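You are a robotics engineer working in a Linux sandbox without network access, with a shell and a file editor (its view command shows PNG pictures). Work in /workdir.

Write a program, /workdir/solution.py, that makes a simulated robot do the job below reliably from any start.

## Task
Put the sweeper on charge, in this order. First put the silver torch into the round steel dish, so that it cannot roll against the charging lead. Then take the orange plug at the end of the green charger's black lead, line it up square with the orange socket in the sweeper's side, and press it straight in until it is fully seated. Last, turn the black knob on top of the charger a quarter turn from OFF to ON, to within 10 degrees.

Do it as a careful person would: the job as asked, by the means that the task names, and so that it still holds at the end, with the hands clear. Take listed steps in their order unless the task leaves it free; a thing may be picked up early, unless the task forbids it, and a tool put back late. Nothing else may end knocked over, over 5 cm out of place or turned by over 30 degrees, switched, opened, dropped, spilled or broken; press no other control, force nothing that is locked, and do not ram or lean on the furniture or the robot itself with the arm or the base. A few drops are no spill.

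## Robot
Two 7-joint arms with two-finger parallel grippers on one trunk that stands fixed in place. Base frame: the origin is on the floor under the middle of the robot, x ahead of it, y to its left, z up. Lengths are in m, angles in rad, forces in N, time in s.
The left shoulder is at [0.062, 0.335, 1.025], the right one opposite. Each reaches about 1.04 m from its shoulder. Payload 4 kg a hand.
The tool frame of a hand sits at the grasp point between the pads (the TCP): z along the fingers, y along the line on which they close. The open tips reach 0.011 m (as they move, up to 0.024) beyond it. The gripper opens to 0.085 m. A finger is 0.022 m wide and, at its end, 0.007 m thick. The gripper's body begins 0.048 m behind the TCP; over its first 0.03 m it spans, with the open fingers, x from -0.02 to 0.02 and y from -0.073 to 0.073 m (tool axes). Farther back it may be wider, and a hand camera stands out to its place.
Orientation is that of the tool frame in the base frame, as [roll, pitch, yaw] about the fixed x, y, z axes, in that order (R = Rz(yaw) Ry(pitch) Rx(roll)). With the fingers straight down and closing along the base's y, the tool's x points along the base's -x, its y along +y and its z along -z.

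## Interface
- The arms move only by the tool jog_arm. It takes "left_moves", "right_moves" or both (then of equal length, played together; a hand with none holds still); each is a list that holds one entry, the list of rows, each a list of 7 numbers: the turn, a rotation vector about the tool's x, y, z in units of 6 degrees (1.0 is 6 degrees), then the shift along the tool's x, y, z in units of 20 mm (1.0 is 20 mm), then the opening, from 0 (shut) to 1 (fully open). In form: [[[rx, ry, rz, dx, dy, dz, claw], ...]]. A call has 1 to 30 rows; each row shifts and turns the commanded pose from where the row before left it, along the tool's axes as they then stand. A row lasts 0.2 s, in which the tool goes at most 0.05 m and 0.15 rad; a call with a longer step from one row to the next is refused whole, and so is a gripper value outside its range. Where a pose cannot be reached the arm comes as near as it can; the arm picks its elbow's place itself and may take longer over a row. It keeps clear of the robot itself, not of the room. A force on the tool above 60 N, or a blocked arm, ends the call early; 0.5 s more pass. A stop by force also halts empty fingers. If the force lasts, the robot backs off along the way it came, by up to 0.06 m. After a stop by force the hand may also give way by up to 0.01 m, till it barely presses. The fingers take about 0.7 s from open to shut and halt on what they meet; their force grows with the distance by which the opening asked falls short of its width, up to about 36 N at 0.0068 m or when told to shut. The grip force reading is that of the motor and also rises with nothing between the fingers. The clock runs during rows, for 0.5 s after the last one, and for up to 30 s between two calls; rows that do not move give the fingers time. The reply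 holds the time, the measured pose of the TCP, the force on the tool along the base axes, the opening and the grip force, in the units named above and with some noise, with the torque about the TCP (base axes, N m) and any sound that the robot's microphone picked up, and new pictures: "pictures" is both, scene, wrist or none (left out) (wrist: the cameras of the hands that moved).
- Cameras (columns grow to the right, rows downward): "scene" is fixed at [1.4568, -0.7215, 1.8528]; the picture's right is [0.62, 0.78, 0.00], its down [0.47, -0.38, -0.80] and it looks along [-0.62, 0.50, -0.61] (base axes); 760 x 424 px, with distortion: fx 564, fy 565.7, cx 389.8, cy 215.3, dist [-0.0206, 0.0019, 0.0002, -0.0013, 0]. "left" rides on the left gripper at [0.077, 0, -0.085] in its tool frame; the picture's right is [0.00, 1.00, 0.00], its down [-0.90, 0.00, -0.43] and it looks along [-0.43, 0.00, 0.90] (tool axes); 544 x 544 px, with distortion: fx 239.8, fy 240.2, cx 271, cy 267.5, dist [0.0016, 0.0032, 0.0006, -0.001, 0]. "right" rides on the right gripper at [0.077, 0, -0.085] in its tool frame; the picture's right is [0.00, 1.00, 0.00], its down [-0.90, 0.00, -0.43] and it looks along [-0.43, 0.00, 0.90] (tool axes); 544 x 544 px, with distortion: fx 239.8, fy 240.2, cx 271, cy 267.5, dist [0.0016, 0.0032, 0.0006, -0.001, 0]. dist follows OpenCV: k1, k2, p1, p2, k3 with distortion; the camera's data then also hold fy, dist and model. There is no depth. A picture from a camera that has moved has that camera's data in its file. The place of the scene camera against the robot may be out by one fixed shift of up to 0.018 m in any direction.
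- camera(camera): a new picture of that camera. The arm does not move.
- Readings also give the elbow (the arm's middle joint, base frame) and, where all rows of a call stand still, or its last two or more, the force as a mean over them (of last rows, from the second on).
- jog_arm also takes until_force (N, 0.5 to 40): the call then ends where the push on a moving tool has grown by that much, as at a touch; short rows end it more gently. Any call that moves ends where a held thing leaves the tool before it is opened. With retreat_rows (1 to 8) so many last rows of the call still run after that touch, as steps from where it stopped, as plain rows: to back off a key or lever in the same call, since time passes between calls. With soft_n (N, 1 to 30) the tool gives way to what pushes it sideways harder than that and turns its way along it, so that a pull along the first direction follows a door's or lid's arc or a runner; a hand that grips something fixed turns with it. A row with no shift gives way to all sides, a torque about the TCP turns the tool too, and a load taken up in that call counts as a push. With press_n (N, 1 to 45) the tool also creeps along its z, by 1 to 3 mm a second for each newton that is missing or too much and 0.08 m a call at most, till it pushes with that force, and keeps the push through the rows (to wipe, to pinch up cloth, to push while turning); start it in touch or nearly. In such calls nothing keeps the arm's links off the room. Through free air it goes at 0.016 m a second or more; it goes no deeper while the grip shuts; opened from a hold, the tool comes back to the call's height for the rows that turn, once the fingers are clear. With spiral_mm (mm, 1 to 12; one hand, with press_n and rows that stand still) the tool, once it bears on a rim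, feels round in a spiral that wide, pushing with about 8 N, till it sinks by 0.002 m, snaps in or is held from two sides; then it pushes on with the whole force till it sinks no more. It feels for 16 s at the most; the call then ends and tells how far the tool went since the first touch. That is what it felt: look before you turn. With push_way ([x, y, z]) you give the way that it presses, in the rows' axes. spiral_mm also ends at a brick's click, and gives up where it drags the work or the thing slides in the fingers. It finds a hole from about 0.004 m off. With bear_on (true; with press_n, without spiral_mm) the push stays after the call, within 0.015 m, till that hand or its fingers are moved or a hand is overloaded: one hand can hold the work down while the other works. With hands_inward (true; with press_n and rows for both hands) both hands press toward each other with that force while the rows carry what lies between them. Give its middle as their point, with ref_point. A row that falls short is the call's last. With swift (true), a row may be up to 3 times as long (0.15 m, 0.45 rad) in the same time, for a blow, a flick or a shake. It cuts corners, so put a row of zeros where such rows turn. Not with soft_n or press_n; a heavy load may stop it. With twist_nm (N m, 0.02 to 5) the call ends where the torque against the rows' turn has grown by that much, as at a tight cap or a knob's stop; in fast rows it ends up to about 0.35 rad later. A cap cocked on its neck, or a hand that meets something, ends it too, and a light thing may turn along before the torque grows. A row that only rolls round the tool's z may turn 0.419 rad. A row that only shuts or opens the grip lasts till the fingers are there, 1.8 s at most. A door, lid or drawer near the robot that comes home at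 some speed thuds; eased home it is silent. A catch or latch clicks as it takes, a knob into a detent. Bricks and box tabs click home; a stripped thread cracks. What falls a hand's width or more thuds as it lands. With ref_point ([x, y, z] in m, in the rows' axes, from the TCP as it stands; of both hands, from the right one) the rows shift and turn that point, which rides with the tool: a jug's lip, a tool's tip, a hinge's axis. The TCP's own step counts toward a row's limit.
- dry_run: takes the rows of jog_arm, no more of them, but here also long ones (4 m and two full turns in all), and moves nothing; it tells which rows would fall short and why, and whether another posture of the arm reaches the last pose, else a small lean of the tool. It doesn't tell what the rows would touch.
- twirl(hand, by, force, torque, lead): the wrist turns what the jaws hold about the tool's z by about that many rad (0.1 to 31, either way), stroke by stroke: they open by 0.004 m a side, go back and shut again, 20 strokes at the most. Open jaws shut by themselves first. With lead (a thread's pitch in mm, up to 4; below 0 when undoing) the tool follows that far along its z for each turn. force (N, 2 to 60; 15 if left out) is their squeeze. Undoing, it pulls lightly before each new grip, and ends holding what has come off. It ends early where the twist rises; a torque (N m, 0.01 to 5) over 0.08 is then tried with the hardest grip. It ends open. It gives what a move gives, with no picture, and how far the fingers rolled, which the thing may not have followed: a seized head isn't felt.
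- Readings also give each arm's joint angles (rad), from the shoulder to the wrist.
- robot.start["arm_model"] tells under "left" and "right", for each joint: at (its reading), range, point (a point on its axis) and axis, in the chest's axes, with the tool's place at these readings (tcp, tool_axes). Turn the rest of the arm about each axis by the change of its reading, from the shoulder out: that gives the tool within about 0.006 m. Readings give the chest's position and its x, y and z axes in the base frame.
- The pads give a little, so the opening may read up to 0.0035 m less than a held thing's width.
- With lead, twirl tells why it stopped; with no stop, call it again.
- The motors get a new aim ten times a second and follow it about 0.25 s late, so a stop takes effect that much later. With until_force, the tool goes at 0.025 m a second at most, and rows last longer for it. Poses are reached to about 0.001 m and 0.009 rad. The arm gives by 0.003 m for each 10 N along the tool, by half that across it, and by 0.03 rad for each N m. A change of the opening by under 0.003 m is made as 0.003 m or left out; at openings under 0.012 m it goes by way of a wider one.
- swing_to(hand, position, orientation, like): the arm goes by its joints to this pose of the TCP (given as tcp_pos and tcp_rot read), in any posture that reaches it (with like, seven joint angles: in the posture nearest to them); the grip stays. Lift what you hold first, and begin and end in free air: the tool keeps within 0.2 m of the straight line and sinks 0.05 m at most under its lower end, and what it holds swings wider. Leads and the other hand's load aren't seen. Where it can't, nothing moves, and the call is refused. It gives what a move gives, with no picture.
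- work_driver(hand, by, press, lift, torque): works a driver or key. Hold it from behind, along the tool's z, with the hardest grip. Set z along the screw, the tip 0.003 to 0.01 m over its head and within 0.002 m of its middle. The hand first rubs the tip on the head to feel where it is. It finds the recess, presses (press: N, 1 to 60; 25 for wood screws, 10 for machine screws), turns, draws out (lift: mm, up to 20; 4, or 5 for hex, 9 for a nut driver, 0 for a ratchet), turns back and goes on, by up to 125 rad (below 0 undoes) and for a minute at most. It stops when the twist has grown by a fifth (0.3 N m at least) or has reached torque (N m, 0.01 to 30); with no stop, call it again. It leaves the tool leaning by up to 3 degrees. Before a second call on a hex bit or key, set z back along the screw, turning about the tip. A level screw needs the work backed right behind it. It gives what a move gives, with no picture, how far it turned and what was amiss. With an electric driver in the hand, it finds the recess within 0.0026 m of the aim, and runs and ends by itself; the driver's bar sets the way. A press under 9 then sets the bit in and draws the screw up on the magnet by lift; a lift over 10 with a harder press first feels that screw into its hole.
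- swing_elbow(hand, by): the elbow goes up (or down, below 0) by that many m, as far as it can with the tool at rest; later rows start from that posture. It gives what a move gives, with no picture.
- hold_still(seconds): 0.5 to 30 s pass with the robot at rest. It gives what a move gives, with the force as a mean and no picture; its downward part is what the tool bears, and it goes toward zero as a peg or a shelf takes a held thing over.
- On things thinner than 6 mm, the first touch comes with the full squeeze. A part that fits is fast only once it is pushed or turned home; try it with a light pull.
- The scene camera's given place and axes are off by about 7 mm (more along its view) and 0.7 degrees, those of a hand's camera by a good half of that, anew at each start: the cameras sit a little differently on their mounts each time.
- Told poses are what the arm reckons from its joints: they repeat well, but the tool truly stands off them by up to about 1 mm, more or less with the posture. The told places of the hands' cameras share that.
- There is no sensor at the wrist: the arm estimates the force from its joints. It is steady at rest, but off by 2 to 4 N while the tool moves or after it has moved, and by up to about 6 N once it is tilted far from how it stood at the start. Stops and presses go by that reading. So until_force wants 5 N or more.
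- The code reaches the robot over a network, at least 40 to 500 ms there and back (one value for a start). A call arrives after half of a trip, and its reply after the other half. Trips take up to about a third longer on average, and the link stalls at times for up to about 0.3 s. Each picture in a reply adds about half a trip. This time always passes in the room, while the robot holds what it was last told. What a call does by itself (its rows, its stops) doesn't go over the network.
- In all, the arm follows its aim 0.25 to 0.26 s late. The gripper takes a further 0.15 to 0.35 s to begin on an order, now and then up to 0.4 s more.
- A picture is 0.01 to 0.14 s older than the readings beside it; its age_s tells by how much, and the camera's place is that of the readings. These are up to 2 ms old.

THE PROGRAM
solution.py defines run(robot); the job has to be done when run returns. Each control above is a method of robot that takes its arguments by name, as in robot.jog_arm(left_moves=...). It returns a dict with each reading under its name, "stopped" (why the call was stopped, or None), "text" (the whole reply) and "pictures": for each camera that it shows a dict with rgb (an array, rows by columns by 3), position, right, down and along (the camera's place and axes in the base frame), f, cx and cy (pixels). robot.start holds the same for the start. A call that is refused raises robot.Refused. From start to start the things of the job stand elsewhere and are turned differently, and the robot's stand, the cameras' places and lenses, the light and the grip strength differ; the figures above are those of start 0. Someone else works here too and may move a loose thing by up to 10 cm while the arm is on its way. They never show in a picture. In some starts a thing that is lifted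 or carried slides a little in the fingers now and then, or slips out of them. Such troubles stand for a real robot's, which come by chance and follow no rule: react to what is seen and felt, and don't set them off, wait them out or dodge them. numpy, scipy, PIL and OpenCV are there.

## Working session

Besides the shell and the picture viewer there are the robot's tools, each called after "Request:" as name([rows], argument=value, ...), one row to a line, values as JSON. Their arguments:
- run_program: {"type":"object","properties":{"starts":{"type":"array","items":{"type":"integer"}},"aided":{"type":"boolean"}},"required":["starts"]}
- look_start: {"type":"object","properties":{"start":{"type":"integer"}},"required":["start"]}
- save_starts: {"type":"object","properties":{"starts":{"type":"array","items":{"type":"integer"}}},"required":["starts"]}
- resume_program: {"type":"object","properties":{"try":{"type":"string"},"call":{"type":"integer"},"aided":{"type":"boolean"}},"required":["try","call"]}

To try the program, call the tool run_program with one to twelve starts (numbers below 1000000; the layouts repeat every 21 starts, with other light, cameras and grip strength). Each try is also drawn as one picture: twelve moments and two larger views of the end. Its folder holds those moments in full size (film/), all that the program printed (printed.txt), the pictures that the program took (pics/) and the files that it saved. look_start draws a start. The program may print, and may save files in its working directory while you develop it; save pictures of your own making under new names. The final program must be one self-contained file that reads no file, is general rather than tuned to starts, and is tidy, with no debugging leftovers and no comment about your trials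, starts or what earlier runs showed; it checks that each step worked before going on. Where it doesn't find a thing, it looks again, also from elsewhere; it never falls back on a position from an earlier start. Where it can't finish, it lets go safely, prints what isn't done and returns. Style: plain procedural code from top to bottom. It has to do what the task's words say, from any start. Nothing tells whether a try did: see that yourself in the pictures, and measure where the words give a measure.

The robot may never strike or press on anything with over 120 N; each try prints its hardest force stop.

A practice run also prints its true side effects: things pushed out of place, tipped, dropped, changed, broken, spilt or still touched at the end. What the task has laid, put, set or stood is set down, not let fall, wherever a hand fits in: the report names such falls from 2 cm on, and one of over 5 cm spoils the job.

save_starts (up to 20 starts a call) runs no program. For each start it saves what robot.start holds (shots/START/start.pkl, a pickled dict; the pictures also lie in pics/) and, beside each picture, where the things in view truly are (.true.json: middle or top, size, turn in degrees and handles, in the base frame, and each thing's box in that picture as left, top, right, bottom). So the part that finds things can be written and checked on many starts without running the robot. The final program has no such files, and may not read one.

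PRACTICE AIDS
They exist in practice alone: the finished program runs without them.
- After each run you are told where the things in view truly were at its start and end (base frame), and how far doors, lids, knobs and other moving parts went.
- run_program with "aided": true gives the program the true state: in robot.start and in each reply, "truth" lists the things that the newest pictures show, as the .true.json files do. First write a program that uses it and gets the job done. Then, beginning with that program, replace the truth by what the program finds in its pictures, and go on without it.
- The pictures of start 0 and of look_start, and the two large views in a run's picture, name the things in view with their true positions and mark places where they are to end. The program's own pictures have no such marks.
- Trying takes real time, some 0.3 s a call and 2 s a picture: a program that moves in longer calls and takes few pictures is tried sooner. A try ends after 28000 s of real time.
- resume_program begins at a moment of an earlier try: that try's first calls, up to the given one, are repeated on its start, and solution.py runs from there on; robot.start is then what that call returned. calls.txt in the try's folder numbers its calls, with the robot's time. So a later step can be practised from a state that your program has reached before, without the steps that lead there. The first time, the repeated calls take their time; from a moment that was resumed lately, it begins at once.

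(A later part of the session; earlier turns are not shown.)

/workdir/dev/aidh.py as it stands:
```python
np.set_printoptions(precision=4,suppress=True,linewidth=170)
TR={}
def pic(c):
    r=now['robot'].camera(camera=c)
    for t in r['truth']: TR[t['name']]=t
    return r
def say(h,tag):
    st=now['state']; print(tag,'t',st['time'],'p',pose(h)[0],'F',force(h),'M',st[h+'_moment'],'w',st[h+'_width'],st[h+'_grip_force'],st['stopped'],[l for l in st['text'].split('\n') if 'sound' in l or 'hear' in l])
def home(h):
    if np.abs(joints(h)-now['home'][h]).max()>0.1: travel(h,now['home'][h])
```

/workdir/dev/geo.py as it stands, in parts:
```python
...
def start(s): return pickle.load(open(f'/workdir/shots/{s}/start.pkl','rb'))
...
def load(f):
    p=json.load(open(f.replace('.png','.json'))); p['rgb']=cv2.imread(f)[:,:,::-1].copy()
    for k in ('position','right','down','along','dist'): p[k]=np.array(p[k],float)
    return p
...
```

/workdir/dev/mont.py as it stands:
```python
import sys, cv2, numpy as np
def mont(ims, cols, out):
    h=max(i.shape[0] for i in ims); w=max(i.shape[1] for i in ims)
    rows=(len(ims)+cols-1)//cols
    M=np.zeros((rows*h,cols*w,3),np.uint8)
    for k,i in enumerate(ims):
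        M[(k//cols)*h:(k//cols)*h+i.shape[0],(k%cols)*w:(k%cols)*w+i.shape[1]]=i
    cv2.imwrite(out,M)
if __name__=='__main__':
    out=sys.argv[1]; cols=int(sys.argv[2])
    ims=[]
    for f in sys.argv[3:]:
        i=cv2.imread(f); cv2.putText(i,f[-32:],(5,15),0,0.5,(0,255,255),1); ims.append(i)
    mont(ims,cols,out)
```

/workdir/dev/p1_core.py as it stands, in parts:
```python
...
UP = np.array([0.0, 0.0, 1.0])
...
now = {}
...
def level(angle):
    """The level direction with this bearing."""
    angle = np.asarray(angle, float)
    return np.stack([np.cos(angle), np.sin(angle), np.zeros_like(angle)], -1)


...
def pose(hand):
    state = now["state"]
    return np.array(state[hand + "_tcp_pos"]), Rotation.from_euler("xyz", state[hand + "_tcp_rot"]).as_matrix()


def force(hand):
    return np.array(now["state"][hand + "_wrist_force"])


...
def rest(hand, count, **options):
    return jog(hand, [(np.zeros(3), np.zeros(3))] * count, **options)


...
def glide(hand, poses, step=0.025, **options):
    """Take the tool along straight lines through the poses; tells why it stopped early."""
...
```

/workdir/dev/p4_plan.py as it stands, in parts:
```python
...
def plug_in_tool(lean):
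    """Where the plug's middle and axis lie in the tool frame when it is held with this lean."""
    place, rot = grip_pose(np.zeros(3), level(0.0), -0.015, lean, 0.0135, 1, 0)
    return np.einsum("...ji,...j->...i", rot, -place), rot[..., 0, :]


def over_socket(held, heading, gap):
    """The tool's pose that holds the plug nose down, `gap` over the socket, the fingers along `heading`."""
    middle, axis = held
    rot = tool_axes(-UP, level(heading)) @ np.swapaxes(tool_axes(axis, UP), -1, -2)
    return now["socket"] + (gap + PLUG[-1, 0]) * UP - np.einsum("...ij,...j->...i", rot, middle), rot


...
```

Request:
resume_program(try="006_start0", call=41, aided=true)

```text
start 0: the program ran to its end; ended at 95 s after 28 calls; force stops 0; side effects: charge plug is still touched; picture: runs/007_start0/film.png
truly, at the start (base frame, m): torch middle [0.902, -0.158, 0.922], turned -56.0 degrees; steel parts dish middle [0.969, 0.003, 0.921], turned -49.0 degrees; orange charge plug middle [0.725, 0.074, 0.918], turned -45.0 degrees; orange charge socket middle [0.603, 0.37, 0.859], turned -45.0 degrees; charger switch middle [0.466, -0.247, 1.01], turned to 0.0 degrees (shut 0.0, open 90.0); sweeper key middle [0.629, 0.474, 1.165], turned -45.0 degrees; blue horn button middle [0.666, 0.444, 1.155], slid to -0.0 (shut 0.0, open 0.004)
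truly, at the end (base frame, m): torch middle [0.906, -0.224, 0.922], turned -65.0 degrees; steel parts dish middle [0.969, 0.003, 0.921], turned -49.0 degrees; orange charge plug middle [0.594, 0.361, 0.891], turned 128.0 degrees; orange charge socket middle [0.603, 0.37, 0.859], turned -45.0 degrees; charger switch middle [0.466, -0.247, 1.01], turned to 0.0 degrees (shut 0.0, open 90.0); charger cord middle [0.638, 0.09, 0.931]; blue horn button middle [0.666, 0.444, 1.155], slid to -0.0 (shut 0.0, open 0.004); sweeper key middle [0.629, 0.474, 1.165], turned -45.0 degrees; red parking brake lever middle [0.557, 0.553, 1.167], turned to -0.0 degrees (shut 0.0, open 100.0); spanner middle [0.919, 0.311, 0.904], turned 40.0 degrees; left drive lever middle [0.725, 0.595, 1.131], turned to 0.1 degrees (shut 0.0, open 12.0); outlet flap middle [0.56, 0.618, 1.185], turned to -0.0 degrees (shut 0.0, open 85.0); spare blue fuse middle [0.887, 0.105, 0.902], turned -25.0 degrees
truly, parts that move: charger switch turns from 0 (shut) to 90 (open) degrees: 0 at the start, 0 to 0 on the way, 0 at the end; blue horn button slides from 0 (shut) to 4 (open) mm: -0 at the start, -0 to -0 on the way, -0 at the end; red parking brake lever turns from 0 (shut) to 100 (open) degrees: -0 at the start, -0 to -0 on the way, -0 at the end; left drive lever turns from 0 (shut) to 12 (open) degrees: 0.1 at the start, 0.1 to 0.1 on the way, 0.1 at the end; outlet flap turns from 0 (shut) to 85 (open) degrees: -0 at the start, -0 to -0 on the way, -0 at the end
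29]
{'name': 'orange charge plug', 'centre': [0.594, 0.36, 0.918], 'size': [0.037, 0.037, 0.09], 'yaw': 128.0, 'tilt': 1, 'foot_top_z': [0.872, 0.964]}
near t 68.8 p [0.5866 0.3531 0.9333] F [-0.1 -4.8 -2.8] M [0.6, -0.16, 0.24] w 0.0365 35.9 None []
push t 70.2 p [0.5862 0.3531 0.9309] F [ 0.2 -4.7 -2.9] M [0.65, -0.29, 0.33] w 0.0365 35.7 None []
push t 71.4 p [0.5863 0.3527 0.9288] F [ 0.3 -4.8 -2.3] M [0.74, 0.01, 0.12] w 0.0365 35.7 None []
push t 72.6 p [0.5865 0.3528 0.9274] F [ 0.3 -5.2 -2. ] M [0.66, -0.03, 0.38] w 0.0365 35.8 None []
push t 73.8 p [0.5865 0.3524 0.9248] F [ 0.7 -5.1 -2.5] M [0.71, -0.01, 0.39] w 0.0365 35.8 None []
push t 75.1 p [0.5859 0.3532 0.9233] F [ 1.  -4.8 -2.7] M [0.56, -0.06, 0.3] w 0.0365 35.5 None []
push t 76.3 p [0.5858 0.3531 0.9208] F [ 0.7 -4.8 -2.7] M [0.64, -0.16, 0.24] w 0.0365 35.9 None []
push t 77.5 p [0.5867 0.3533 0.9191] F [ 0.7 -4.1 -2.9] M [0.56, -0.05, 0.3] w 0.0365 35.4 None []
push t 78.7 p [0.5868 0.353  0.9168] F [ 0.7 -4.1 -3. ] M [0.48, -0.14, 0.39] w 0.0365 35.7 None []
push t 79.9 p [0.5862 0.3533 0.915 ] F [ 0.8 -4.2 -3.1] M [0.54, 0.01, 0.37] w 0.0365 35.6 None []
push t 81.1 p [0.5865 0.3532 0.9128] F [ 0.6 -3.9 -2.4] M [0.52, -0.07, 0.26] w 0.0365 35.4 None []
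push t 82.3 p [0.5866 0.353  0.9113] F [ 0.4 -3.9 -2.6] M [0.62, -0.17, 0.08] w 0.0365 35.6 None []
push t 83.5 p [0.5866 0.3527 0.9089] F [-0.6 -3.8 -2.3] M [0.48, -0.16, 0.05] w 0.0365 35.9 None []
push t 84.8 p [0.5866 0.3527 0.908 ] F [-1.8 -4.3 -0.3] M [0.41, -0.03, 0.18] w 0.0365 35.6 None []
push t 86.0 p [0.5867 0.3527 0.9078] F [-2.3 -4.6  2.4] M [0.4, 0.01, 0.21] w 0.0365 35.8 None []
push t 87.2 p [0.5867 0.3527 0.9075] F [-3.3 -4.6  5.8] M [0.4, 0.01, 0.18] w 0.0365 35.8 None []
push t 88.4 p [0.5864 0.3527 0.9071] F [-2.9 -5.4  8.6] M [0.43, 0.01, 0.15] w 0.0365 35.5 None []
push t 89.7 p [0.5864 0.3533 0.9065] F [-4.1 -3.8 11.1] M [0.43, 0.09, 0.21] w 0.0365 35.6 None ['heard: snap']
push t 90.9 p [0.5864 0.3532 0.9065] F [-4.4 -3.4 14.9] M [0.48, 0.09, 0.17] w 0.0365 36.1 None []
push t 92.1 p [0.5864 0.3532 0.9064] F [-5.1 -3.4 18.6] M [0.55, 0.06, 0.19] w 0.0365 35.8 None []
push t 93.3 p [0.5863 0.3532 0.9064] F [-6.  -3.3 22.5] M [0.62, 0.06, 0.18] w 0.0365 36.0 None []
push t 94.5 p [0.5863 0.3532 0.9063] F [-6.9 -3.4 25.9] M [0.68, -0.01, 0.19] w 0.0365 36.2 None []
{'name': 'orange charge plug', 'centre': [0.594, 0.361, 0.891], 'size': [0.037, 0.037, 0.09], 'yaw': 128.0, 'tilt': 0, 'foot_top_z': [0.846, 0.937]}
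```

```bash
cd /workdir; ls runs/007_start0 runs/007_start0/pics; head -12 runs/007_start0/printed.txt; tail -5 runs/007_start0/calls.txt; cat dev/geo.py; cat shots/0/*scene*.true.json | head -120
```

```text
runs/007_start0:
calls.txt
film
film.png
pics
printed.txt
solution.py

runs/007_start0/pics:
051_scene.json
051_scene.png
057_left.json
057_left.png
084_left.json
084_left.png
['right_joint angles', 'right_elbow', 'chest position', 'chest axes', 'taken', 'truth', 'pictures', 'arm_model']
start t 65.0 p [0.586  0.3526 0.9676] F [-1.  -4.8 -0.3] M [0.47, -0.11, 0.21] w 0.0365 36.4 None []
[ 0.0004  0.0004 -0.0003] [-0.0039 -0.001  -0.0009]
[0.0002 0.0004 0.0005] [-0.0033 -0.0005  0.0028]
[ 0.0002  0.     -0.0001] [-0.0011  0.0018  0.0036]
[-0.0002 -0.0003  0.0003] [ 0.0005 -0.0022 -0.0029]
{'name': 'orange charge plug', 'centre': [0.594, 0.36, 0.918], 'size': [0.037, 0.037, 0.09], 'yaw': 128.0, 'tilt': 1, 'foot_top_z': [0.872, 0.964]}
near t 68.8 p [0.5866 0.3531 0.9333] F [-0.1 -4.8 -2.8] M [0.6, -0.16, 0.24] w 0.0365 35.9 None []
push t 70.2 p [0.5862 0.3531 0.9309] F [ 0.2 -4.7 -2.9] M [0.65, -0.29, 0.33] w 0.0365 35.7 None []
push t 71.4 p [0.5863 0.3527 0.9288] F [ 0.3 -4.8 -2.3] M [0.74, 0.01, 0.12] w 0.0365 35.7 None []
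push t 72.6 p [0.5865 0.3528 0.9274] F [ 0.3 -5.2 -2. ] M [0.66, -0.03, 0.38] w 0.0365 35.8 None []
push t 73.8 p [0.5865 0.3524 0.9248] F [ 0.7 -5.1 -2.5] M [0.71, -0.01, 0.39] w 0.0365 35.8 None []
65 90.9 s jog_arm
66 92.1 s jog_arm
67 93.3 s jog_arm
68 94.5 s jog_arm
69 94.6 s camera
import json,pickle,numpy as np,cv2
def truth(s):
    T={}
    for c in ('scene','left','right'):
        for t in json.load(open(f'/workdir/shots/{s}/pics/000_{c}.true.json'))['things']: T.setdefault(t['name'],t)
    return T
def frame(s):
    t=truth(s%21)['orange charge socket']; th=np.radians(t['yaw'])
    R=np.array([[np.cos(th),-np.sin(th),0],[np.sin(th),np.cos(th),0],[0,0,1]])
    o=np.array(t['centre'])-0.013*R[:,1]; o[2]=0
    return R,o
def start(s): return pickle.load(open(f'/workdir/shots/{s}/start.pkl','rb'))
def ray(p,uv):
    K=np.array([[p['f'],0,p['cx']],[0,p['fy'],p['cy']],[0,0,1]])
    n=cv2.undistortPoints(np.array(uv,float).reshape(-1,1,2),K,np.array(p['dist'],float)).reshape(2)
    d=n[0]*np.array(p['right'])+n[1]*np.array(p['down'])+np.array(p['along']); return np.array(p['position']),d/np.linalg.norm(d)
def proj(p,X):
    K=np.array([[p['f'],0,p['cx']],[0,p['fy'],p['cy']],[0,0,1]])
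    C=(np.atleast_2d(X)-np.array(p['position']))@np.array([p['right'],p['down'],p['along']]).T
    return cv2.projectPoints(C,np.zeros(3),np.zeros(3),K,np.array(p['dist'],float))[0].reshape(-1,2)
def wray(s,c,uv):
    R,o=frame(s); a,d=ray(start(s)['pictures'][c],uv); return R.T@(a-o),R.T@d
def tri(rays):
    A=sum(np.eye(3)-np.outer(d,d) for a,d in rays); b=sum((np.eye(3)-np.outer(d,d))@a for a,d in rays)
    x=np.linalg.solve(A,b); return x.round(3),[round(float(np.linalg.norm(np.cross(x-a,d))),3) for a,d in rays]
def onplane(r,ax,val):
    a,d=r; return (a+d*(val-a[ax])/d[ax]).round(3)
def load(f):
    p=json.load(open(f.replace('.png','.json'))); p['rgb']=cv2.imread(f)[:,:,::-1].copy()
    for k in ('position','right','down','along','dist'): p[k]=np.array(p[k],float)
    return p
def ortho(p,c,ex,ey,half,res):
    g=np.arange(-half,half,res)+res/2
    X=np.asarray(c)+g[None,:,None]*np.asarray(ex)+g[:,None,None]*np.asarray(ey)
    uv=proj(p,X.reshape(-1,3)).reshape(len(g),len(g),2).astype(np.float32)
    im=cv2.remap(p['rgb'],uv[...,0],uv[...,1],cv2.INTER_CUBIC)[:,:,::-1].copy()
    return im
def grid(im,res,step=0.01):
    n=im.shape[0]; o=im.copy()
    for k in range(-20,21):
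        x=int(round(n/2+k*step/res))
        if 0<=x<n: cv2.line(o,(x,0),(x,n),(255,255,0) if k else (0,0,255),1); cv2.line(o,(0,x),(n,x),(255,255,0) if k else (0,0,255),1)
    return cv2.addWeighted(o,0.3,im,0.7,0)cat: 'shots/0/*scene*.true.json': No such file or directory
```

View /workdir/runs/007_start0/film.png

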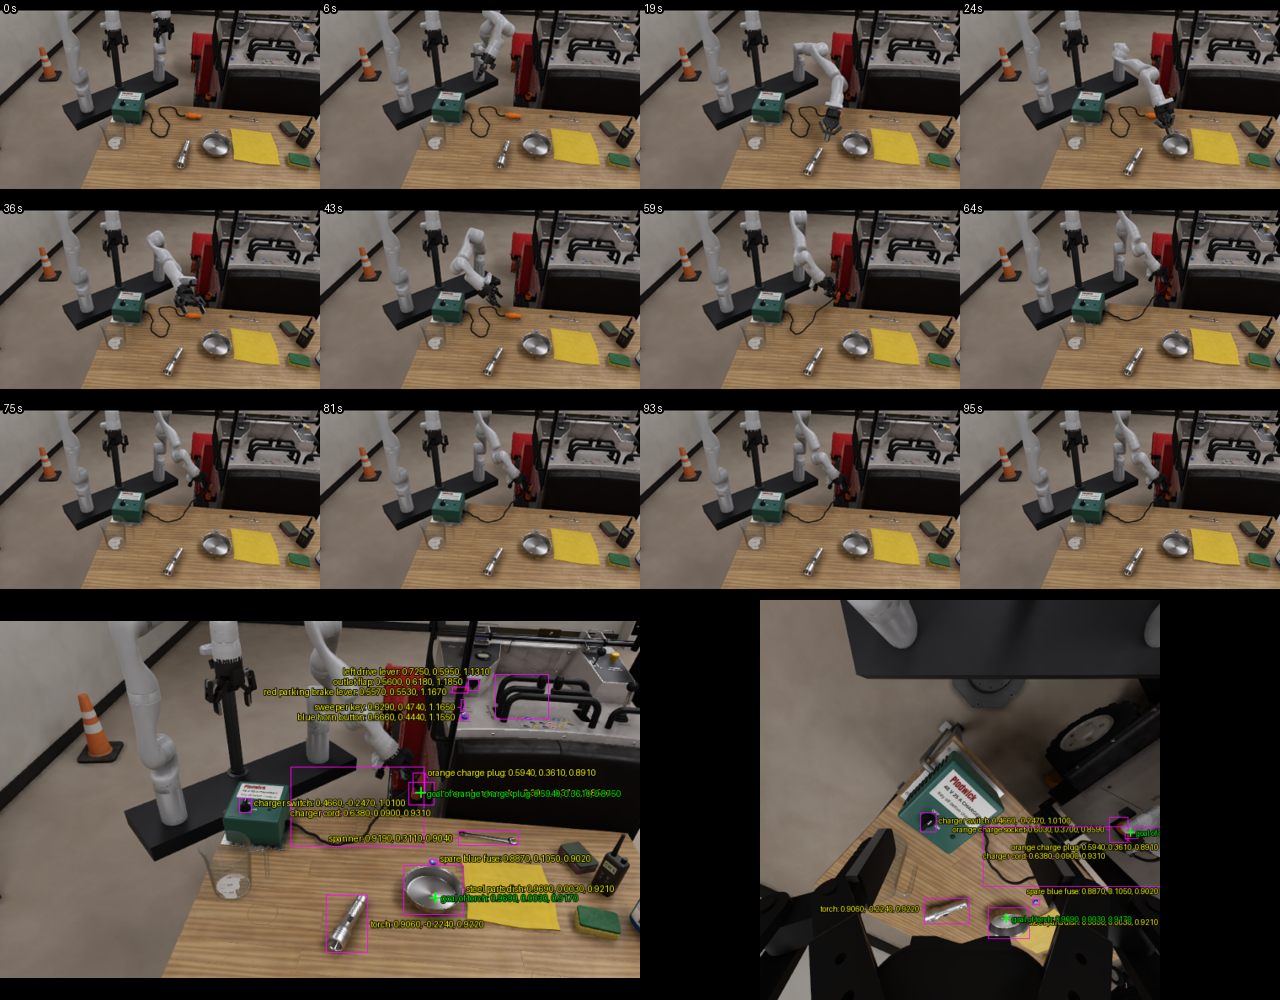

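```bash
cd /workdir; ls runs/007_start0/film; python3 -c "
import cv2
im=cv2.imread('runs/007_start0/film.png'); c=im[760:820,380:640]; cv2.imwrite('dev/m1.png',cv2.resize(c,None,fx=5,fy=5,interpolation=cv2.INTER_CUBIC))
"; python3 dev/mont.py dev/m2.png 2 runs/007_start0/pics/057_left.png runs/007_start0/pics/084_left.png; python3 -c "
import json
for t in json.load(open('/workdir/shots/0/pics/000_scene.true.json'))['things']: print(t)
print({k:v for k,v in json.load(open('/workdir/shots/0/pics/000_scene.true.json')).items() if k!='things'})"
```

```text
00_0s.png
01_6s.png
02_19s.png
03_24s.png
04_36s.png
05_43s.png
06_59s.png
07_64s.png
08_75s.png
09_81s.png
10_93s.png
11_95s.png
{'name': 'torch', 'centre': [0.902, -0.158, 0.922], 'size': [0.167, 0.044, 0.044], 'yaw': -56.0, 'tilt': 0, 'foot_top_z': [0.9, 0.944], 'handles': [[0.888, -0.139, 0.918]], 'box': [417, 308, 452, 374]}
{'name': 'steel parts dish', 'centre': [0.969, 0.003, 0.921], 'size': [0.15, 0.146, 0.042], 'yaw': -49.0, 'tilt': 0, 'foot_top_z': [0.9, 0.942], 'box': [479, 290, 550, 348]}
{'name': 'orange charge plug', 'centre': [0.725, 0.074, 0.918], 'size': [0.037, 0.037, 0.09], 'yaw': -45.0, 'tilt': 90, 'foot_top_z': [0.899, 0.938], 'box': [441, 242, 477, 259]}
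{'name': 'orange charge socket', 'centre': [0.603, 0.37, 0.859], 'size': [0.052, 0.078, 0.062], 'yaw': -45.0, 'tilt': 0, 'foot_top_z': [0.828, 0.89], 'box': [485, 191, 515, 218]}
{'name': 'charger switch', 'centre': [0.466, -0.247, 1.01], 'handles': [[0.467, -0.247, 1.016]], 'moves': 'turns', 'axis': [0.0, 0.0, -1.0], 'pivot': [0.467, -0.247, 1.0], 'now': 0.0, 'shut_open': [0.0, 90.0], 'box': [284, 210, 298, 227]}
{'name': 'sweeper key', 'centre': [0.629, 0.474, 1.165], 'size': [0.026, 0.006, 0.05], 'yaw': -45.0, 'tilt': 0, 'foot_top_z': [1.14, 1.19], 'box': [547, 93, 551, 107]}
{'name': 'blue horn button', 'centre': [0.666, 0.444, 1.155], 'handles': [[0.666, 0.445, 1.162]], 'moves': 'slides', 'axis': [0.06, -0.06, -1.0], 'now': -0.0, 'shut_open': [0.0, 0.004], 'box': [547, 111, 556, 117]}
{'time_s': 0.0}
```

View /workdir/dev/m1.png

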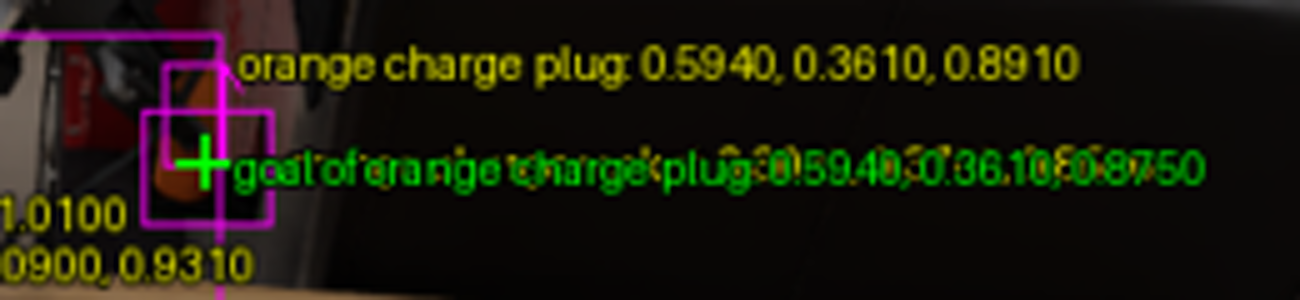

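View /workdir/dev/m2.png

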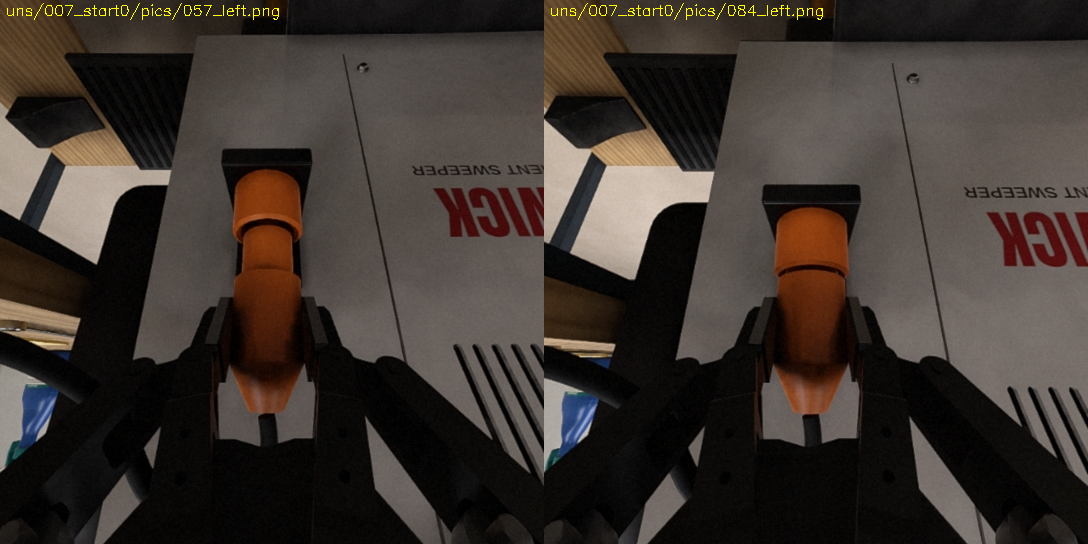

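```bash
cd /workdir; cat > dev/aid3.py <<'EOF'
def run(robot):
    st=robot.start
    now.clear(); now.update(robot=robot,state=st,room={},width={'left':0,'right':.085})
    h='left'; ang=-np.pi/4; now['angle']=ang; now['socket']=np.array([0.594,0.3606,0.868])
    rest(h,2); say(h,'start')
    held=plug_in_tool(np.radians(48))
    for off in ([0.0025,0,0],[0,-0.0035,0],[-0.002,0.002,0]):
        a,R=over_socket(held,ang+np.pi/2,0.004); a=a+off
        for k in range(2): glide(h,[(a,R)],0.01)
        print('OFF',off,pose(h)[0]-a); rest(h,3); say(h,'near')
        a,R=pose(h)
        r=rest(h,2,press_n=9,spiral_mm=5,push_way=(R.T@-UP).tolist()); say(h,'spiral'); print(now['state']['text'][:600])
        pic(h); print(TR['orange charge plug'])
        a,R=over_socket(held,ang+np.pi/2,0.006)
        b=pose(h)[0]; b[2]=a[2]
        glide(h,[(b,R)],0.004); say(h,'up'); pic(h); print(TR['orange charge plug'])
EOF
cat dev/p1_core.py dev/p3_torchplan.py dev/p4_plan.py dev/aidh.py dev/aid3.py > solution.py
```

```text
(no output)
```

Request:
resume_program(try="006_start0", call=41, aided=true)

```text
start 0: the program ran to its end; ended at 129 s after 22 calls; force stops 0; side effects: charge plug is still touched; charge cord is still touched; picture: runs/008_start0/film.png
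truly, at the start (base frame, m): torch middle [0.902, -0.158, 0.922], turned -56.0 degrees; steel parts dish middle [0.969, 0.003, 0.921], turned -49.0 degrees; orange charge plug middle [0.725, 0.074, 0.918], turned -45.0 degrees; orange charge socket middle [0.603, 0.37, 0.859], turned -45.0 degrees; charger switch middle [0.466, -0.247, 1.01], turned to 0.0 degrees (shut 0.0, open 90.0); sweeper key middle [0.629, 0.474, 1.165], turned -45.0 degrees; blue horn button middle [0.666, 0.444, 1.155], slid to -0.0 (shut 0.0, open 0.004)
truly, at the end (base frame, m): torch middle [0.906, -0.224, 0.922], turned -65.0 degrees; steel parts dish middle [0.969, 0.003, 0.921], turned -49.0 degrees; orange charge plug middle [0.596, 0.353, 0.916], turned 128.0 degrees; orange charge socket middle [0.603, 0.37, 0.859], turned -45.0 degrees; charger switch middle [0.466, -0.247, 1.01], turned to 0.0 degrees (shut 0.0, open 90.0); blue horn button middle [0.666, 0.444, 1.155], slid to -0.0 (shut 0.0, open 0.004); charger cord middle [0.639, 0.079, 0.945]; sweeper key middle [0.629, 0.474, 1.165], turned -45.0 degrees; red parking brake lever middle [0.557, 0.553, 1.167], turned to -0.0 degrees (shut 0.0, open 100.0); spanner middle [0.919, 0.311, 0.904], turned 40.0 degrees; left drive lever middle [0.725, 0.595, 1.131], turned to 0.1 degrees (shut 0.0, open 12.0); outlet flap middle [0.56, 0.618, 1.185], turned to -0.0 degrees (shut 0.0, open 85.0); spare blue fuse middle [0.887, 0.105, 0.902], turned -25.0 degrees
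truly, parts that move: charger switch turns from 0 (shut) to 90 (open) degrees: 0 at the start, 0 to 0 on the way, 0 at the end; blue horn button slides from 0 (shut) to 4 (open) mm: -0 at the start, -0 to -0 on the way, -0 at the end; red parking brake lever turns from 0 (shut) to 100 (open) degrees: -0 at the start, -0 to -0 on the way, -0 at the end; left drive lever turns from 0 (shut) to 12 (open) degrees: 0.1 at the start, 0.1 to 0.1 on the way, 0.1 at the end; outlet flap turns from 0 (shut) to 85 (open) degrees: -0 at the start, -0 to -0 on the way, -0 at the end
05] w 0.0365 35.4 None []
spiral t 105.1 p [0.5835 0.3468 0.9125] F [-1.4 -3.8 -2. ] M [0.74, -0.22, 0.36] w 0.0365 35.8 stopped in row 2 (left hand): it sank and bears again, or is held from two sides; the commanded pose is now the measured one []
time: 105.1
left_tcp_pos: [0.5835, 0.3468, 0.9125]
left_tcp_rot: [3.128, 0.736, -2.295]
left_wrist_force: [-1.4, -3.8, -2.0]
left_mean force: [-3.95, -3.94, 4.98]
left_moment: [0.74, -0.22, 0.36]
left_width: 0.0365
left_grip_force: 35.8
left_joint angles: [0.576, 0.548, 0.321, 1.93, -2.155, -0.623, -1.981]
left_elbow: [0.249, 0.2152, 1.383]
right_tcp_pos: [0.3313, -0.1775, 1.2457]
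right_tcp_rot: [3.141, -0.002, -3.142]
right_wrist_force: [-0.7, 0.0, 1.8]
right_mean force: [-0.74, 0.33, 1.36]
right_moment: [-0.16, -0.02, 0.14]
right_width: 0.0851
right_grip_force: 0.0
right_joint angles: [0.513
{'name': 'orange charge plug', 'centre': [0.59, 0.355, 0.897], 'size': [0.037, 0.037, 0.09], 'yaw': 132.0, 'tilt': 11, 'foot_top_z': [0.849, 0.946]}
up t 107.1 p [0.5832 0.3466 0.9346] F [-0.3 -4.1 -3.7] M [0.65, -0.21, -0.01] w 0.0365 35.8 None []
{'name': 'orange charge plug', 'centre': [0.591, 0.354, 0.92], 'size': [0.037, 0.037, 0.09], 'yaw': 128.0, 'tilt': 11, 'foot_top_z': [0.871, 0.968]}
OFF [-0.002, 0.002, 0] [ 0.     -0.0002 -0.0003]
near t 110.1 p [0.5848 0.3552 0.9318] F [-0.9 -3.1 -2.7] M [0.5, -0.36, 0.01] w 0.0365 36.1 None []
spiral t 126.9 p [0.5909 0.3448 0.9319] F [ 1.5 -3.3  4.7] M [0.5, -0.49, 0.24] w 0.0365 35.7 None []
time: 126.9
left_tcp_pos: [0.5909, 0.3448, 0.9319]
left_tcp_rot: [-3.126, 0.742, -2.416]
left_wrist_force: [1.5, -3.3, 4.7]
left_mean force: [-0.57, -4.77, 5.4]
left_moment: [0.5, -0.49, 0.24]
left_width: 0.0365
left_grip_force: 35.7
left_joint angles: [0.55, 0.473, 0.325, 1.99, -2.047, -0.518, -1.939]
left_elbow: [0.228, 0.2339, 1.398]
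right_tcp_pos: [0.3312, -0.1777, 1.2457]
right_tcp_rot: [3.141, -0.002, -3.142]
right_wrist_force: [0.1, 0.0, 1.1]
right_mean force: [0.06, -0.5, 1.34]
right_moment: [-0.05, 0.12, 0.12]
right_width: 0.0851
right_grip_force: 0.0
right_joint angles: [0.513, 0.04,
{'name': 'orange charge plug', 'centre': [0.599, 0.351, 0.917], 'size': [0.037, 0.037, 0.09], 'yaw': 124.0, 'tilt': 12, 'foot_top_z': [0.868, 0.965]}
up t 128.5 p [0.5886 0.3452 0.9318] F [-1.  -2.3  2. ] M [0.26, -0.45, -0.06] w 0.0365 36.3 None []
{'name': 'orange charge plug', 'centre': [0.596, 0.353, 0.916], 'size': [0.037, 0.037, 0.09], 'yaw': 128.0, 'tilt': 11, 'foot_top_z': [0.868, 0.965]}
```

```bash
cd /workdir; grep -v "^right_\|^left_\(joint\|elbow\|width\|grip\|moment\)" runs/008_start0/printed.txt | cut -c1-260; ls runs/008_start0/pics;  python3 dev/mont.py dev/m2.png 3 runs/008_start0/pics/*left.png
```

```text
start t 65.0 p [0.586  0.3526 0.9676] F [-0.9 -5.  -0.2] M [0.49, -0.08, 0.23] w 0.0365 36.4 None []
OFF [0.0025, 0, 0] [ 0.0001 -0.0004 -0.0004]
near t 68.4 p [0.5891 0.353  0.9321] F [-0.3 -4.4 -2.2] M [0.7, -0.14, 0.25] w 0.0365 35.9 None []
spiral t 87.2 p [0.5854 0.3496 0.9075] F [ 1.9 10.9  7.2] M [0.92, -0.3, 0.24] w 0.0365 35.7 None []
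time: 87.2
left_tcp_pos: [0.5854, 0.3496, 0.9075]
left_tcp_rot: [-3.131, 0.757, -2.271]
left_wrist_force: [1.9, 10.9, 7.2]
left_mean force: [-1.48, -3.84, 4.91]
{'name': 'orange charge plug', 'centre': [0.592, 0.358, 0.893], 'size': [0.037, 0.037, 0.09], 'yaw': 132.0, 'tilt': 4, 'foot_top_z': [0.846, 0.939]}
up t 89.4 p [0.5816 0.3446 0.9269] F [-3.8  2.7 -5.4] M [0.88, -0.14, 0.17] w 0.0365 35.4 None []
{'name': 'orange charge plug', 'centre': [0.589, 0.352, 0.912], 'size': [0.037, 0.037, 0.09], 'yaw': 129.0, 'tilt': 13, 'foot_top_z': [0.863, 0.96]}
OFF [0, -0.0035, 0] [ 0.0001 -0.0006  0.0004]
near t 92.4 p [0.5868 0.3494 0.9322] F [-1.9 -3.8 -1.6] M [0.59, -0.38, 0.05] w 0.0365 35.4 None []
spiral t 105.1 p [0.5835 0.3468 0.9125] F [-1.4 -3.8 -2. ] M [0.74, -0.22, 0.36] w 0.0365 35.8 stopped in row 2 (left hand): it sank and bears again, or is held from two sides; the commanded pose is now the measured one []
time: 105.1
left_tcp_pos: [0.5835, 0.3468, 0.9125]
left_tcp_rot: [3.128, 0.736, -2.295]
left_wrist_force: [-1.4, -3.8, -2.0]
left_mean force: [-3.95, -3.94, 4.98]
{'name': 'orange charge plug', 'centre': [0.59, 0.355, 0.897], 'size': [0.037, 0.037, 0.09], 'yaw': 132.0, 'tilt': 11, 'foot_top_z': [0.849, 0.946]}
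up t 107.1 p [0.5832 0.3466 0.9346] F [-0.3 -4.1 -3.7] M [0.65, -0.21, -0.01] w 0.0365 35.8 None []
{'name': 'orange charge plug', 'centre': [0.591, 0.354, 0.92], 'size': [0.037, 0.037, 0.09], 'yaw': 128.0, 'tilt': 11, 'foot_top_z': [0.871, 0.968]}
OFF [-0.002, 0.002, 0] [ 0.     -0.0002 -0.0003]
near t 110.1 p [0.5848 0.3552 0.9318] F [-0.9 -3.1 -2.7] M [0.5, -0.36, 0.01] w 0.0365 36.1 None []
spiral t 126.9 p [0.5909 0.3448 0.9319] F [ 1.5 -3.3  4.7] M [0.5, -0.49, 0.24] w 0.0365 35.7 None []
time: 126.9
left_tcp_pos: [0.5909, 0.3448, 0.9319]
left_tcp_rot: [-3.126, 0.742, -2.416]
left_wrist_force: [1.5, -3.3, 4.7]
left_mean force: [-0.57, -4.77, 5.4]
{'name': 'orange charge plug', 'centre': [0.599, 0.351, 0.917], 'size': [0.037, 0.037, 0.09], 'yaw': 124.0, 'tilt': 12, 'foot_top_z': [0.868, 0.965]}
up t 128.5 p [0.5886 0.3452 0.9318] F [-1.  -2.3  2. ] M [0.26, -0.45, -0.06] w 0.0365 36.3 None []
{'name': 'orange charge plug', 'centre': [0.596, 0.353, 0.916], 'size': [0.037, 0.037, 0.09], 'yaw': 128.0, 'tilt': 11, 'foot_top_z': [0.868, 0.965]}
052_scene.json
052_scene.png
059_left.json
059_left.png
061_left.json
061_left.png
068_left.json
068_left.png
070_left.json
070_left.png
076_left.json
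076_left.png
078_left.json
078_left.png
```

View /workdir/dev/m2.png

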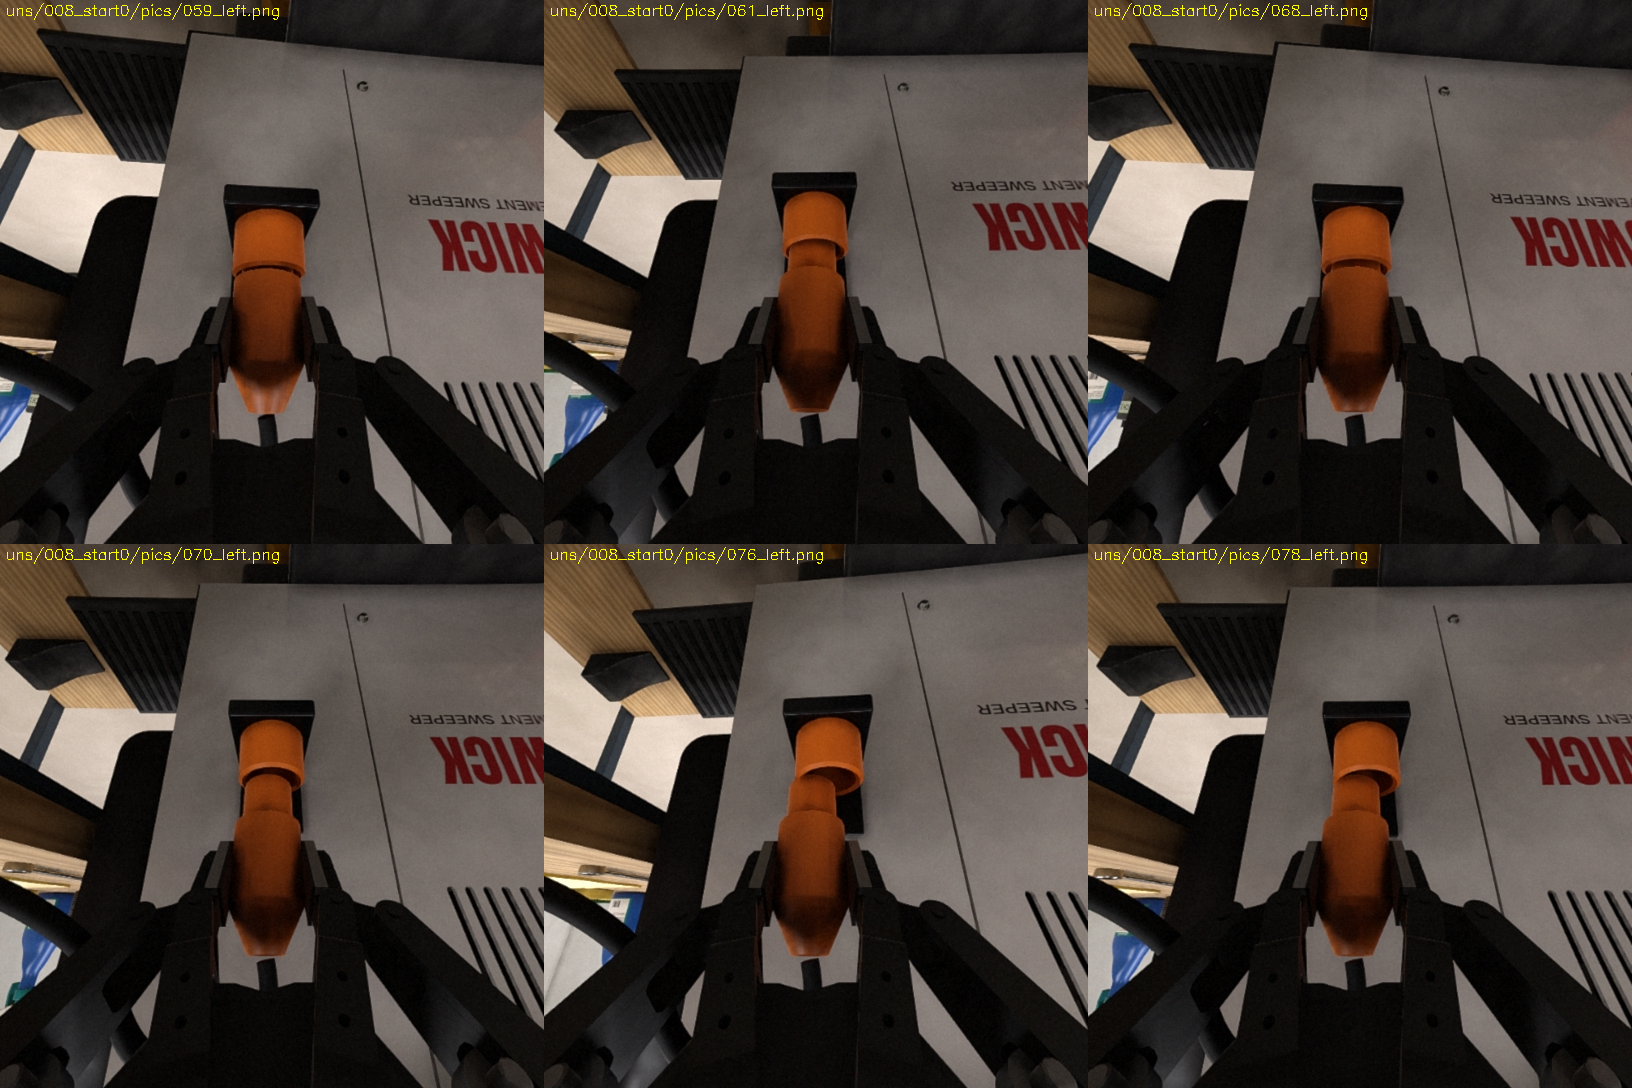

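```bash
cd /workdir; cat > dev/aid3.py <<'EOF'
def run(robot):
    st=robot.start
    now.clear(); now.update(robot=robot,state=st,room={},width={'left':0,'right':.085})
    h='left'; ang=-np.pi/4; now['angle']=ang; now['socket']=np.array([0.594,0.3606,0.868])
    rest(h,2); say(h,'start'); U=level(ang); V=level(ang+np.pi/2)
    held=plug_in_tool(np.radians(48))
    for d,name in ((U,'+u'),(-U,'-u'),(V,'+v'),(-V,'-v')):
      for m in (0.0015,0.0022,0.003,0.004):
        a,R=over_socket(held,ang+np.pi/2,0.004); a=a+d*m
        for k in range(2): glide(h,[(a,R)],0.01)
        rest(h,2); f0=force(h); p0=pose(h)[0]
        s=glide(h,[(a-0.012*UP,R)],0.001,until_force=5)
        p=pose(h)[0]
        print(name,m,'start off',np.array([U,V,UP])@(p0-a+d*m),'end',np.array([U,V,UP])@(p-a+d*m),'dF',np.array([U,V,UP])@(force(h)-f0),str(s)[:70])
        b=pose(h)[0]; b[2]=a[2]
        glide(h,[(b,R)],0.004)
        if s: break
      pic(h); print(TR['orange charge plug'])
EOF
cat dev/p1_core.py dev/p3_torchplan.py dev/p4_plan.py dev/aidh.py dev/aid3.py > solution.py
```

```text
(no output)
```

Request:
resume_program(try="006_start0", call=41, aided=true)

```text
start 0: the program ran to its end; ended at 109 s after 40 calls; force stops 0; side effects: charge plug is still touched; picture: runs/009_start0/film.png
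truly, at the start (base frame, m): torch middle [0.902, -0.158, 0.922], turned -56.0 degrees; steel parts dish middle [0.969, 0.003, 0.921], turned -49.0 degrees; orange charge plug middle [0.725, 0.074, 0.918], turned -45.0 degrees; orange charge socket middle [0.603, 0.37, 0.859], turned -45.0 degrees; charger switch middle [0.466, -0.247, 1.01], turned to 0.0 degrees (shut 0.0, open 90.0); sweeper key middle [0.629, 0.474, 1.165], turned -45.0 degrees; blue horn button middle [0.666, 0.444, 1.155], slid to -0.0 (shut 0.0, open 0.004)
truly, at the end (base frame, m): torch middle [0.906, -0.224, 0.922], turned -65.0 degrees; steel parts dish middle [0.969, 0.003, 0.921], turned -49.0 degrees; orange charge plug middle [0.592, 0.359, 0.917], turned 128.0 degrees; orange charge socket middle [0.603, 0.37, 0.859], turned -45.0 degrees; charger switch middle [0.466, -0.247, 1.01], turned to 0.0 degrees (shut 0.0, open 90.0); blue horn button middle [0.666, 0.444, 1.155], slid to -0.0 (shut 0.0, open 0.004); charger cord middle [0.637, 0.088, 0.944]; sweeper key middle [0.629, 0.474, 1.165], turned -45.0 degrees; red parking brake lever middle [0.557, 0.553, 1.167], turned to -0.0 degrees (shut 0.0, open 100.0); spanner middle [0.919, 0.311, 0.904], turned 40.0 degrees; left drive lever middle [0.725, 0.595, 1.131], turned to 0.1 degrees (shut 0.0, open 12.0); outlet flap middle [0.56, 0.618, 1.185], turned to -0.0 degrees (shut 0.0, open 85.0); spare blue fuse middle [0.887, 0.105, 0.902], turned -25.0 degrees
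truly, parts that move: charger switch turns from 0 (shut) to 90 (open) degrees: 0 at the start, 0 to 0 on the way, 0 at the end; blue horn button slides from 0 (shut) to 4 (open) mm: -0 at the start, -0 to -0 on the way, -0 at the end; red parking brake lever turns from 0 (shut) to 100 (open) degrees: -0 at the start, -0 to -0 on the way, -0 at the end; left drive lever turns from 0 (shut) to 12 (open) degrees: 0.1 at the start, 0.1 to 0.1 on the way, 0.1 at the end; outlet flap turns from 0 (shut) to 85 (open) degrees: -0 at the start, -0 to -0 on the way, -0 at the end
start t 65.0 p [0.586  0.3526 0.9676] F [-1.  -4.8 -0.3] M [0.47, -0.11, 0.21] w 0.0365 36.4 None []
+u 0.0015 start off [0.0018 0.0006 0.0004] end [ 0.0022  0.0001 -0.0018] dF [ 0.3536 -0.6364  1.1   ] stopped in row 6 (left hand): the force on the tool changed by as much
{'name': 'orange charge plug', 'centre': [0.596, 0.359, 0.917], 'size': [0.037, 0.037, 0.09], 'yaw': 129.0, 'tilt': 2, 'foot_top_z': [0.871, 0.962]}
-u 0.0015 start off [-0.0006  0.0002 -0.0002] end [-0.0015  0.0001 -0.0115] dF [0.7071 1.5556 0.8   ] None
-u 0.0022 start off [-0.0019  0.0001 -0.0004] end [-0.0014  0.0002 -0.0021] dF [0.2121 0.7778 1.9   ] stopped in row 6 (left hand): the force on the tool changed by as much
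{'name': 'orange charge plug', 'centre': [0.592, 0.362, 0.917], 'size': [0.037, 0.037, 0.09], 'yaw': 128.0, 'tilt': 1, 'foot_top_z': [0.871, 0.962]}
+v 0.0015 start off [-0.0002  0.0015 -0.0002] end [ 0.0001  0.0007 -0.0022] dF [-0.4243 -0.4243  1.2   ] stopped in row 6 (left hand): the force on the tool changed by as much
{'name': 'orange charge plug', 'centre': [0.595, 0.362, 0.917], 'size': [0.037, 0.037, 0.09], 'yaw': 128.0, 'tilt': 1, 'foot_top_z': [0.872, 0.962]}
-v 0.0015 start off [ 0.0002 -0.0012  0.0003] end [ 0.0006 -0.0022 -0.0127] dF [ 1.2021 -0.3536  1.5   ] None
-v 0.0022 start off [ 0.     -0.0015  0.0007] end [ 0.0003 -0.0022 -0.0124] dF [ 0.7071 -0.8485 -1.4   ] None
-v 0.003 start off [-0.0008 -0.003   0.0003] end [-0.0003 -0.0032 -0.0017] dF [-0.0707 -0.495   2.5   ] stopped in row 6 (left hand): the force on the tool changed by as much
{'name': 'orange charge plug', 'centre': [0.592, 0.359, 0.917], 'size': [0.037, 0.037, 0.09], 'yaw': 128.0, 'tilt': 1, 'foot_top_z': [0.871, 0.963]}
```

```bash
cd /workdir; cat runs/009_start0/printed.txt | cut -c1-260
```

```text
start t 65.0 p [0.586  0.3526 0.9676] F [-1.  -4.8 -0.3] M [0.47, -0.11, 0.21] w 0.0365 36.4 None []
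+u 0.0015 start off [0.0018 0.0006 0.0004] end [ 0.0022  0.0001 -0.0018] dF [ 0.3536 -0.6364  1.1   ] stopped in row 6 (left hand): the force on the tool changed by as much
{'name': 'orange charge plug', 'centre': [0.596, 0.359, 0.917], 'size': [0.037, 0.037, 0.09], 'yaw': 129.0, 'tilt': 2, 'foot_top_z': [0.871, 0.962]}
-u 0.0015 start off [-0.0006  0.0002 -0.0002] end [-0.0015  0.0001 -0.0115] dF [0.7071 1.5556 0.8   ] None
-u 0.0022 start off [-0.0019  0.0001 -0.0004] end [-0.0014  0.0002 -0.0021] dF [0.2121 0.7778 1.9   ] stopped in row 6 (left hand): the force on the tool changed by as much
{'name': 'orange charge plug', 'centre': [0.592, 0.362, 0.917], 'size': [0.037, 0.037, 0.09], 'yaw': 128.0, 'tilt': 1, 'foot_top_z': [0.871, 0.962]}
+v 0.0015 start off [-0.0002  0.0015 -0.0002] end [ 0.0001  0.0007 -0.0022] dF [-0.4243 -0.4243  1.2   ] stopped in row 6 (left hand): the force on the tool changed by as much
{'name': 'orange charge plug', 'centre': [0.595, 0.362, 0.917], 'size': [0.037, 0.037, 0.09], 'yaw': 128.0, 'tilt': 1, 'foot_top_z': [0.872, 0.962]}
-v 0.0015 start off [ 0.0002 -0.0012  0.0003] end [ 0.0006 -0.0022 -0.0127] dF [ 1.2021 -0.3536  1.5   ] None
-v 0.0022 start off [ 0.     -0.0015  0.0007] end [ 0.0003 -0.0022 -0.0124] dF [ 0.7071 -0.8485 -1.4   ] None
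-v 0.003 start off [-0.0008 -0.003   0.0003] end [-0.0003 -0.0032 -0.0017] dF [-0.0707 -0.495   2.5   ] stopped in row 6 (left hand): the force on the tool changed by as much
{'name': 'orange charge plug', 'centre': [0.592, 0.359, 0.917], 'size': [0.037, 0.037, 0.09], 'yaw': 128.0, 'tilt': 1, 'foot_top_z': [0.871, 0.963]}
```

```bash
cd /workdir; python3 dev/mont.py dev/m1.png 2 shots/{0,2,4,6,19,13}/pics/000_scene.png;  python3 dev/mont.py dev/m2.png 4 shots/{0,2,4,19}/pics/000_left.png shots/{0,2,4,19}/pics/000_right.png; cat shots/0/pics/000_left.json; python3 -c "
import pickle
s=pickle.load(open('shots/0/start.pkl','rb')); print({k:(v if k!='rgb' else v.shape) for k,v in s['pictures']['left'].items()})"
```

```text
{"position": [0.2697, 0.1478, 1.3296], "right": [-0.0005, 1.0, -0.0], "down": [0.9027, 0.0004, 0.4302], "along": [0.4302, 0.0002, -0.9027], "f": 239.8, "cx": 271.0, "cy": 267.5, "fy": 240.2, "dist": [0.0016, 0.0032, 0.0006, -0.001, 0], "model": "radial", "age_s": 0.027}{'position': array([0.2697, 0.1478, 1.3296]), 'right': array([-5.e-04,  1.e+00, -0.e+00]), 'down': array([9.027e-01, 4.000e-04, 4.302e-01]), 'along': array([ 4.302e-01,  2.000e-04, -9.027e-01]), 'f': 239.8, 'cx': 271.0, 'cy': 267.5, 'fy': 240.2, 'dist': array([ 0.0016,  0.0032,  0.0006, -0.001 ,  0.    ]), 'model': 'radial', 'age_s': 0.027, 'rgb': (544, 544, 3)}
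```

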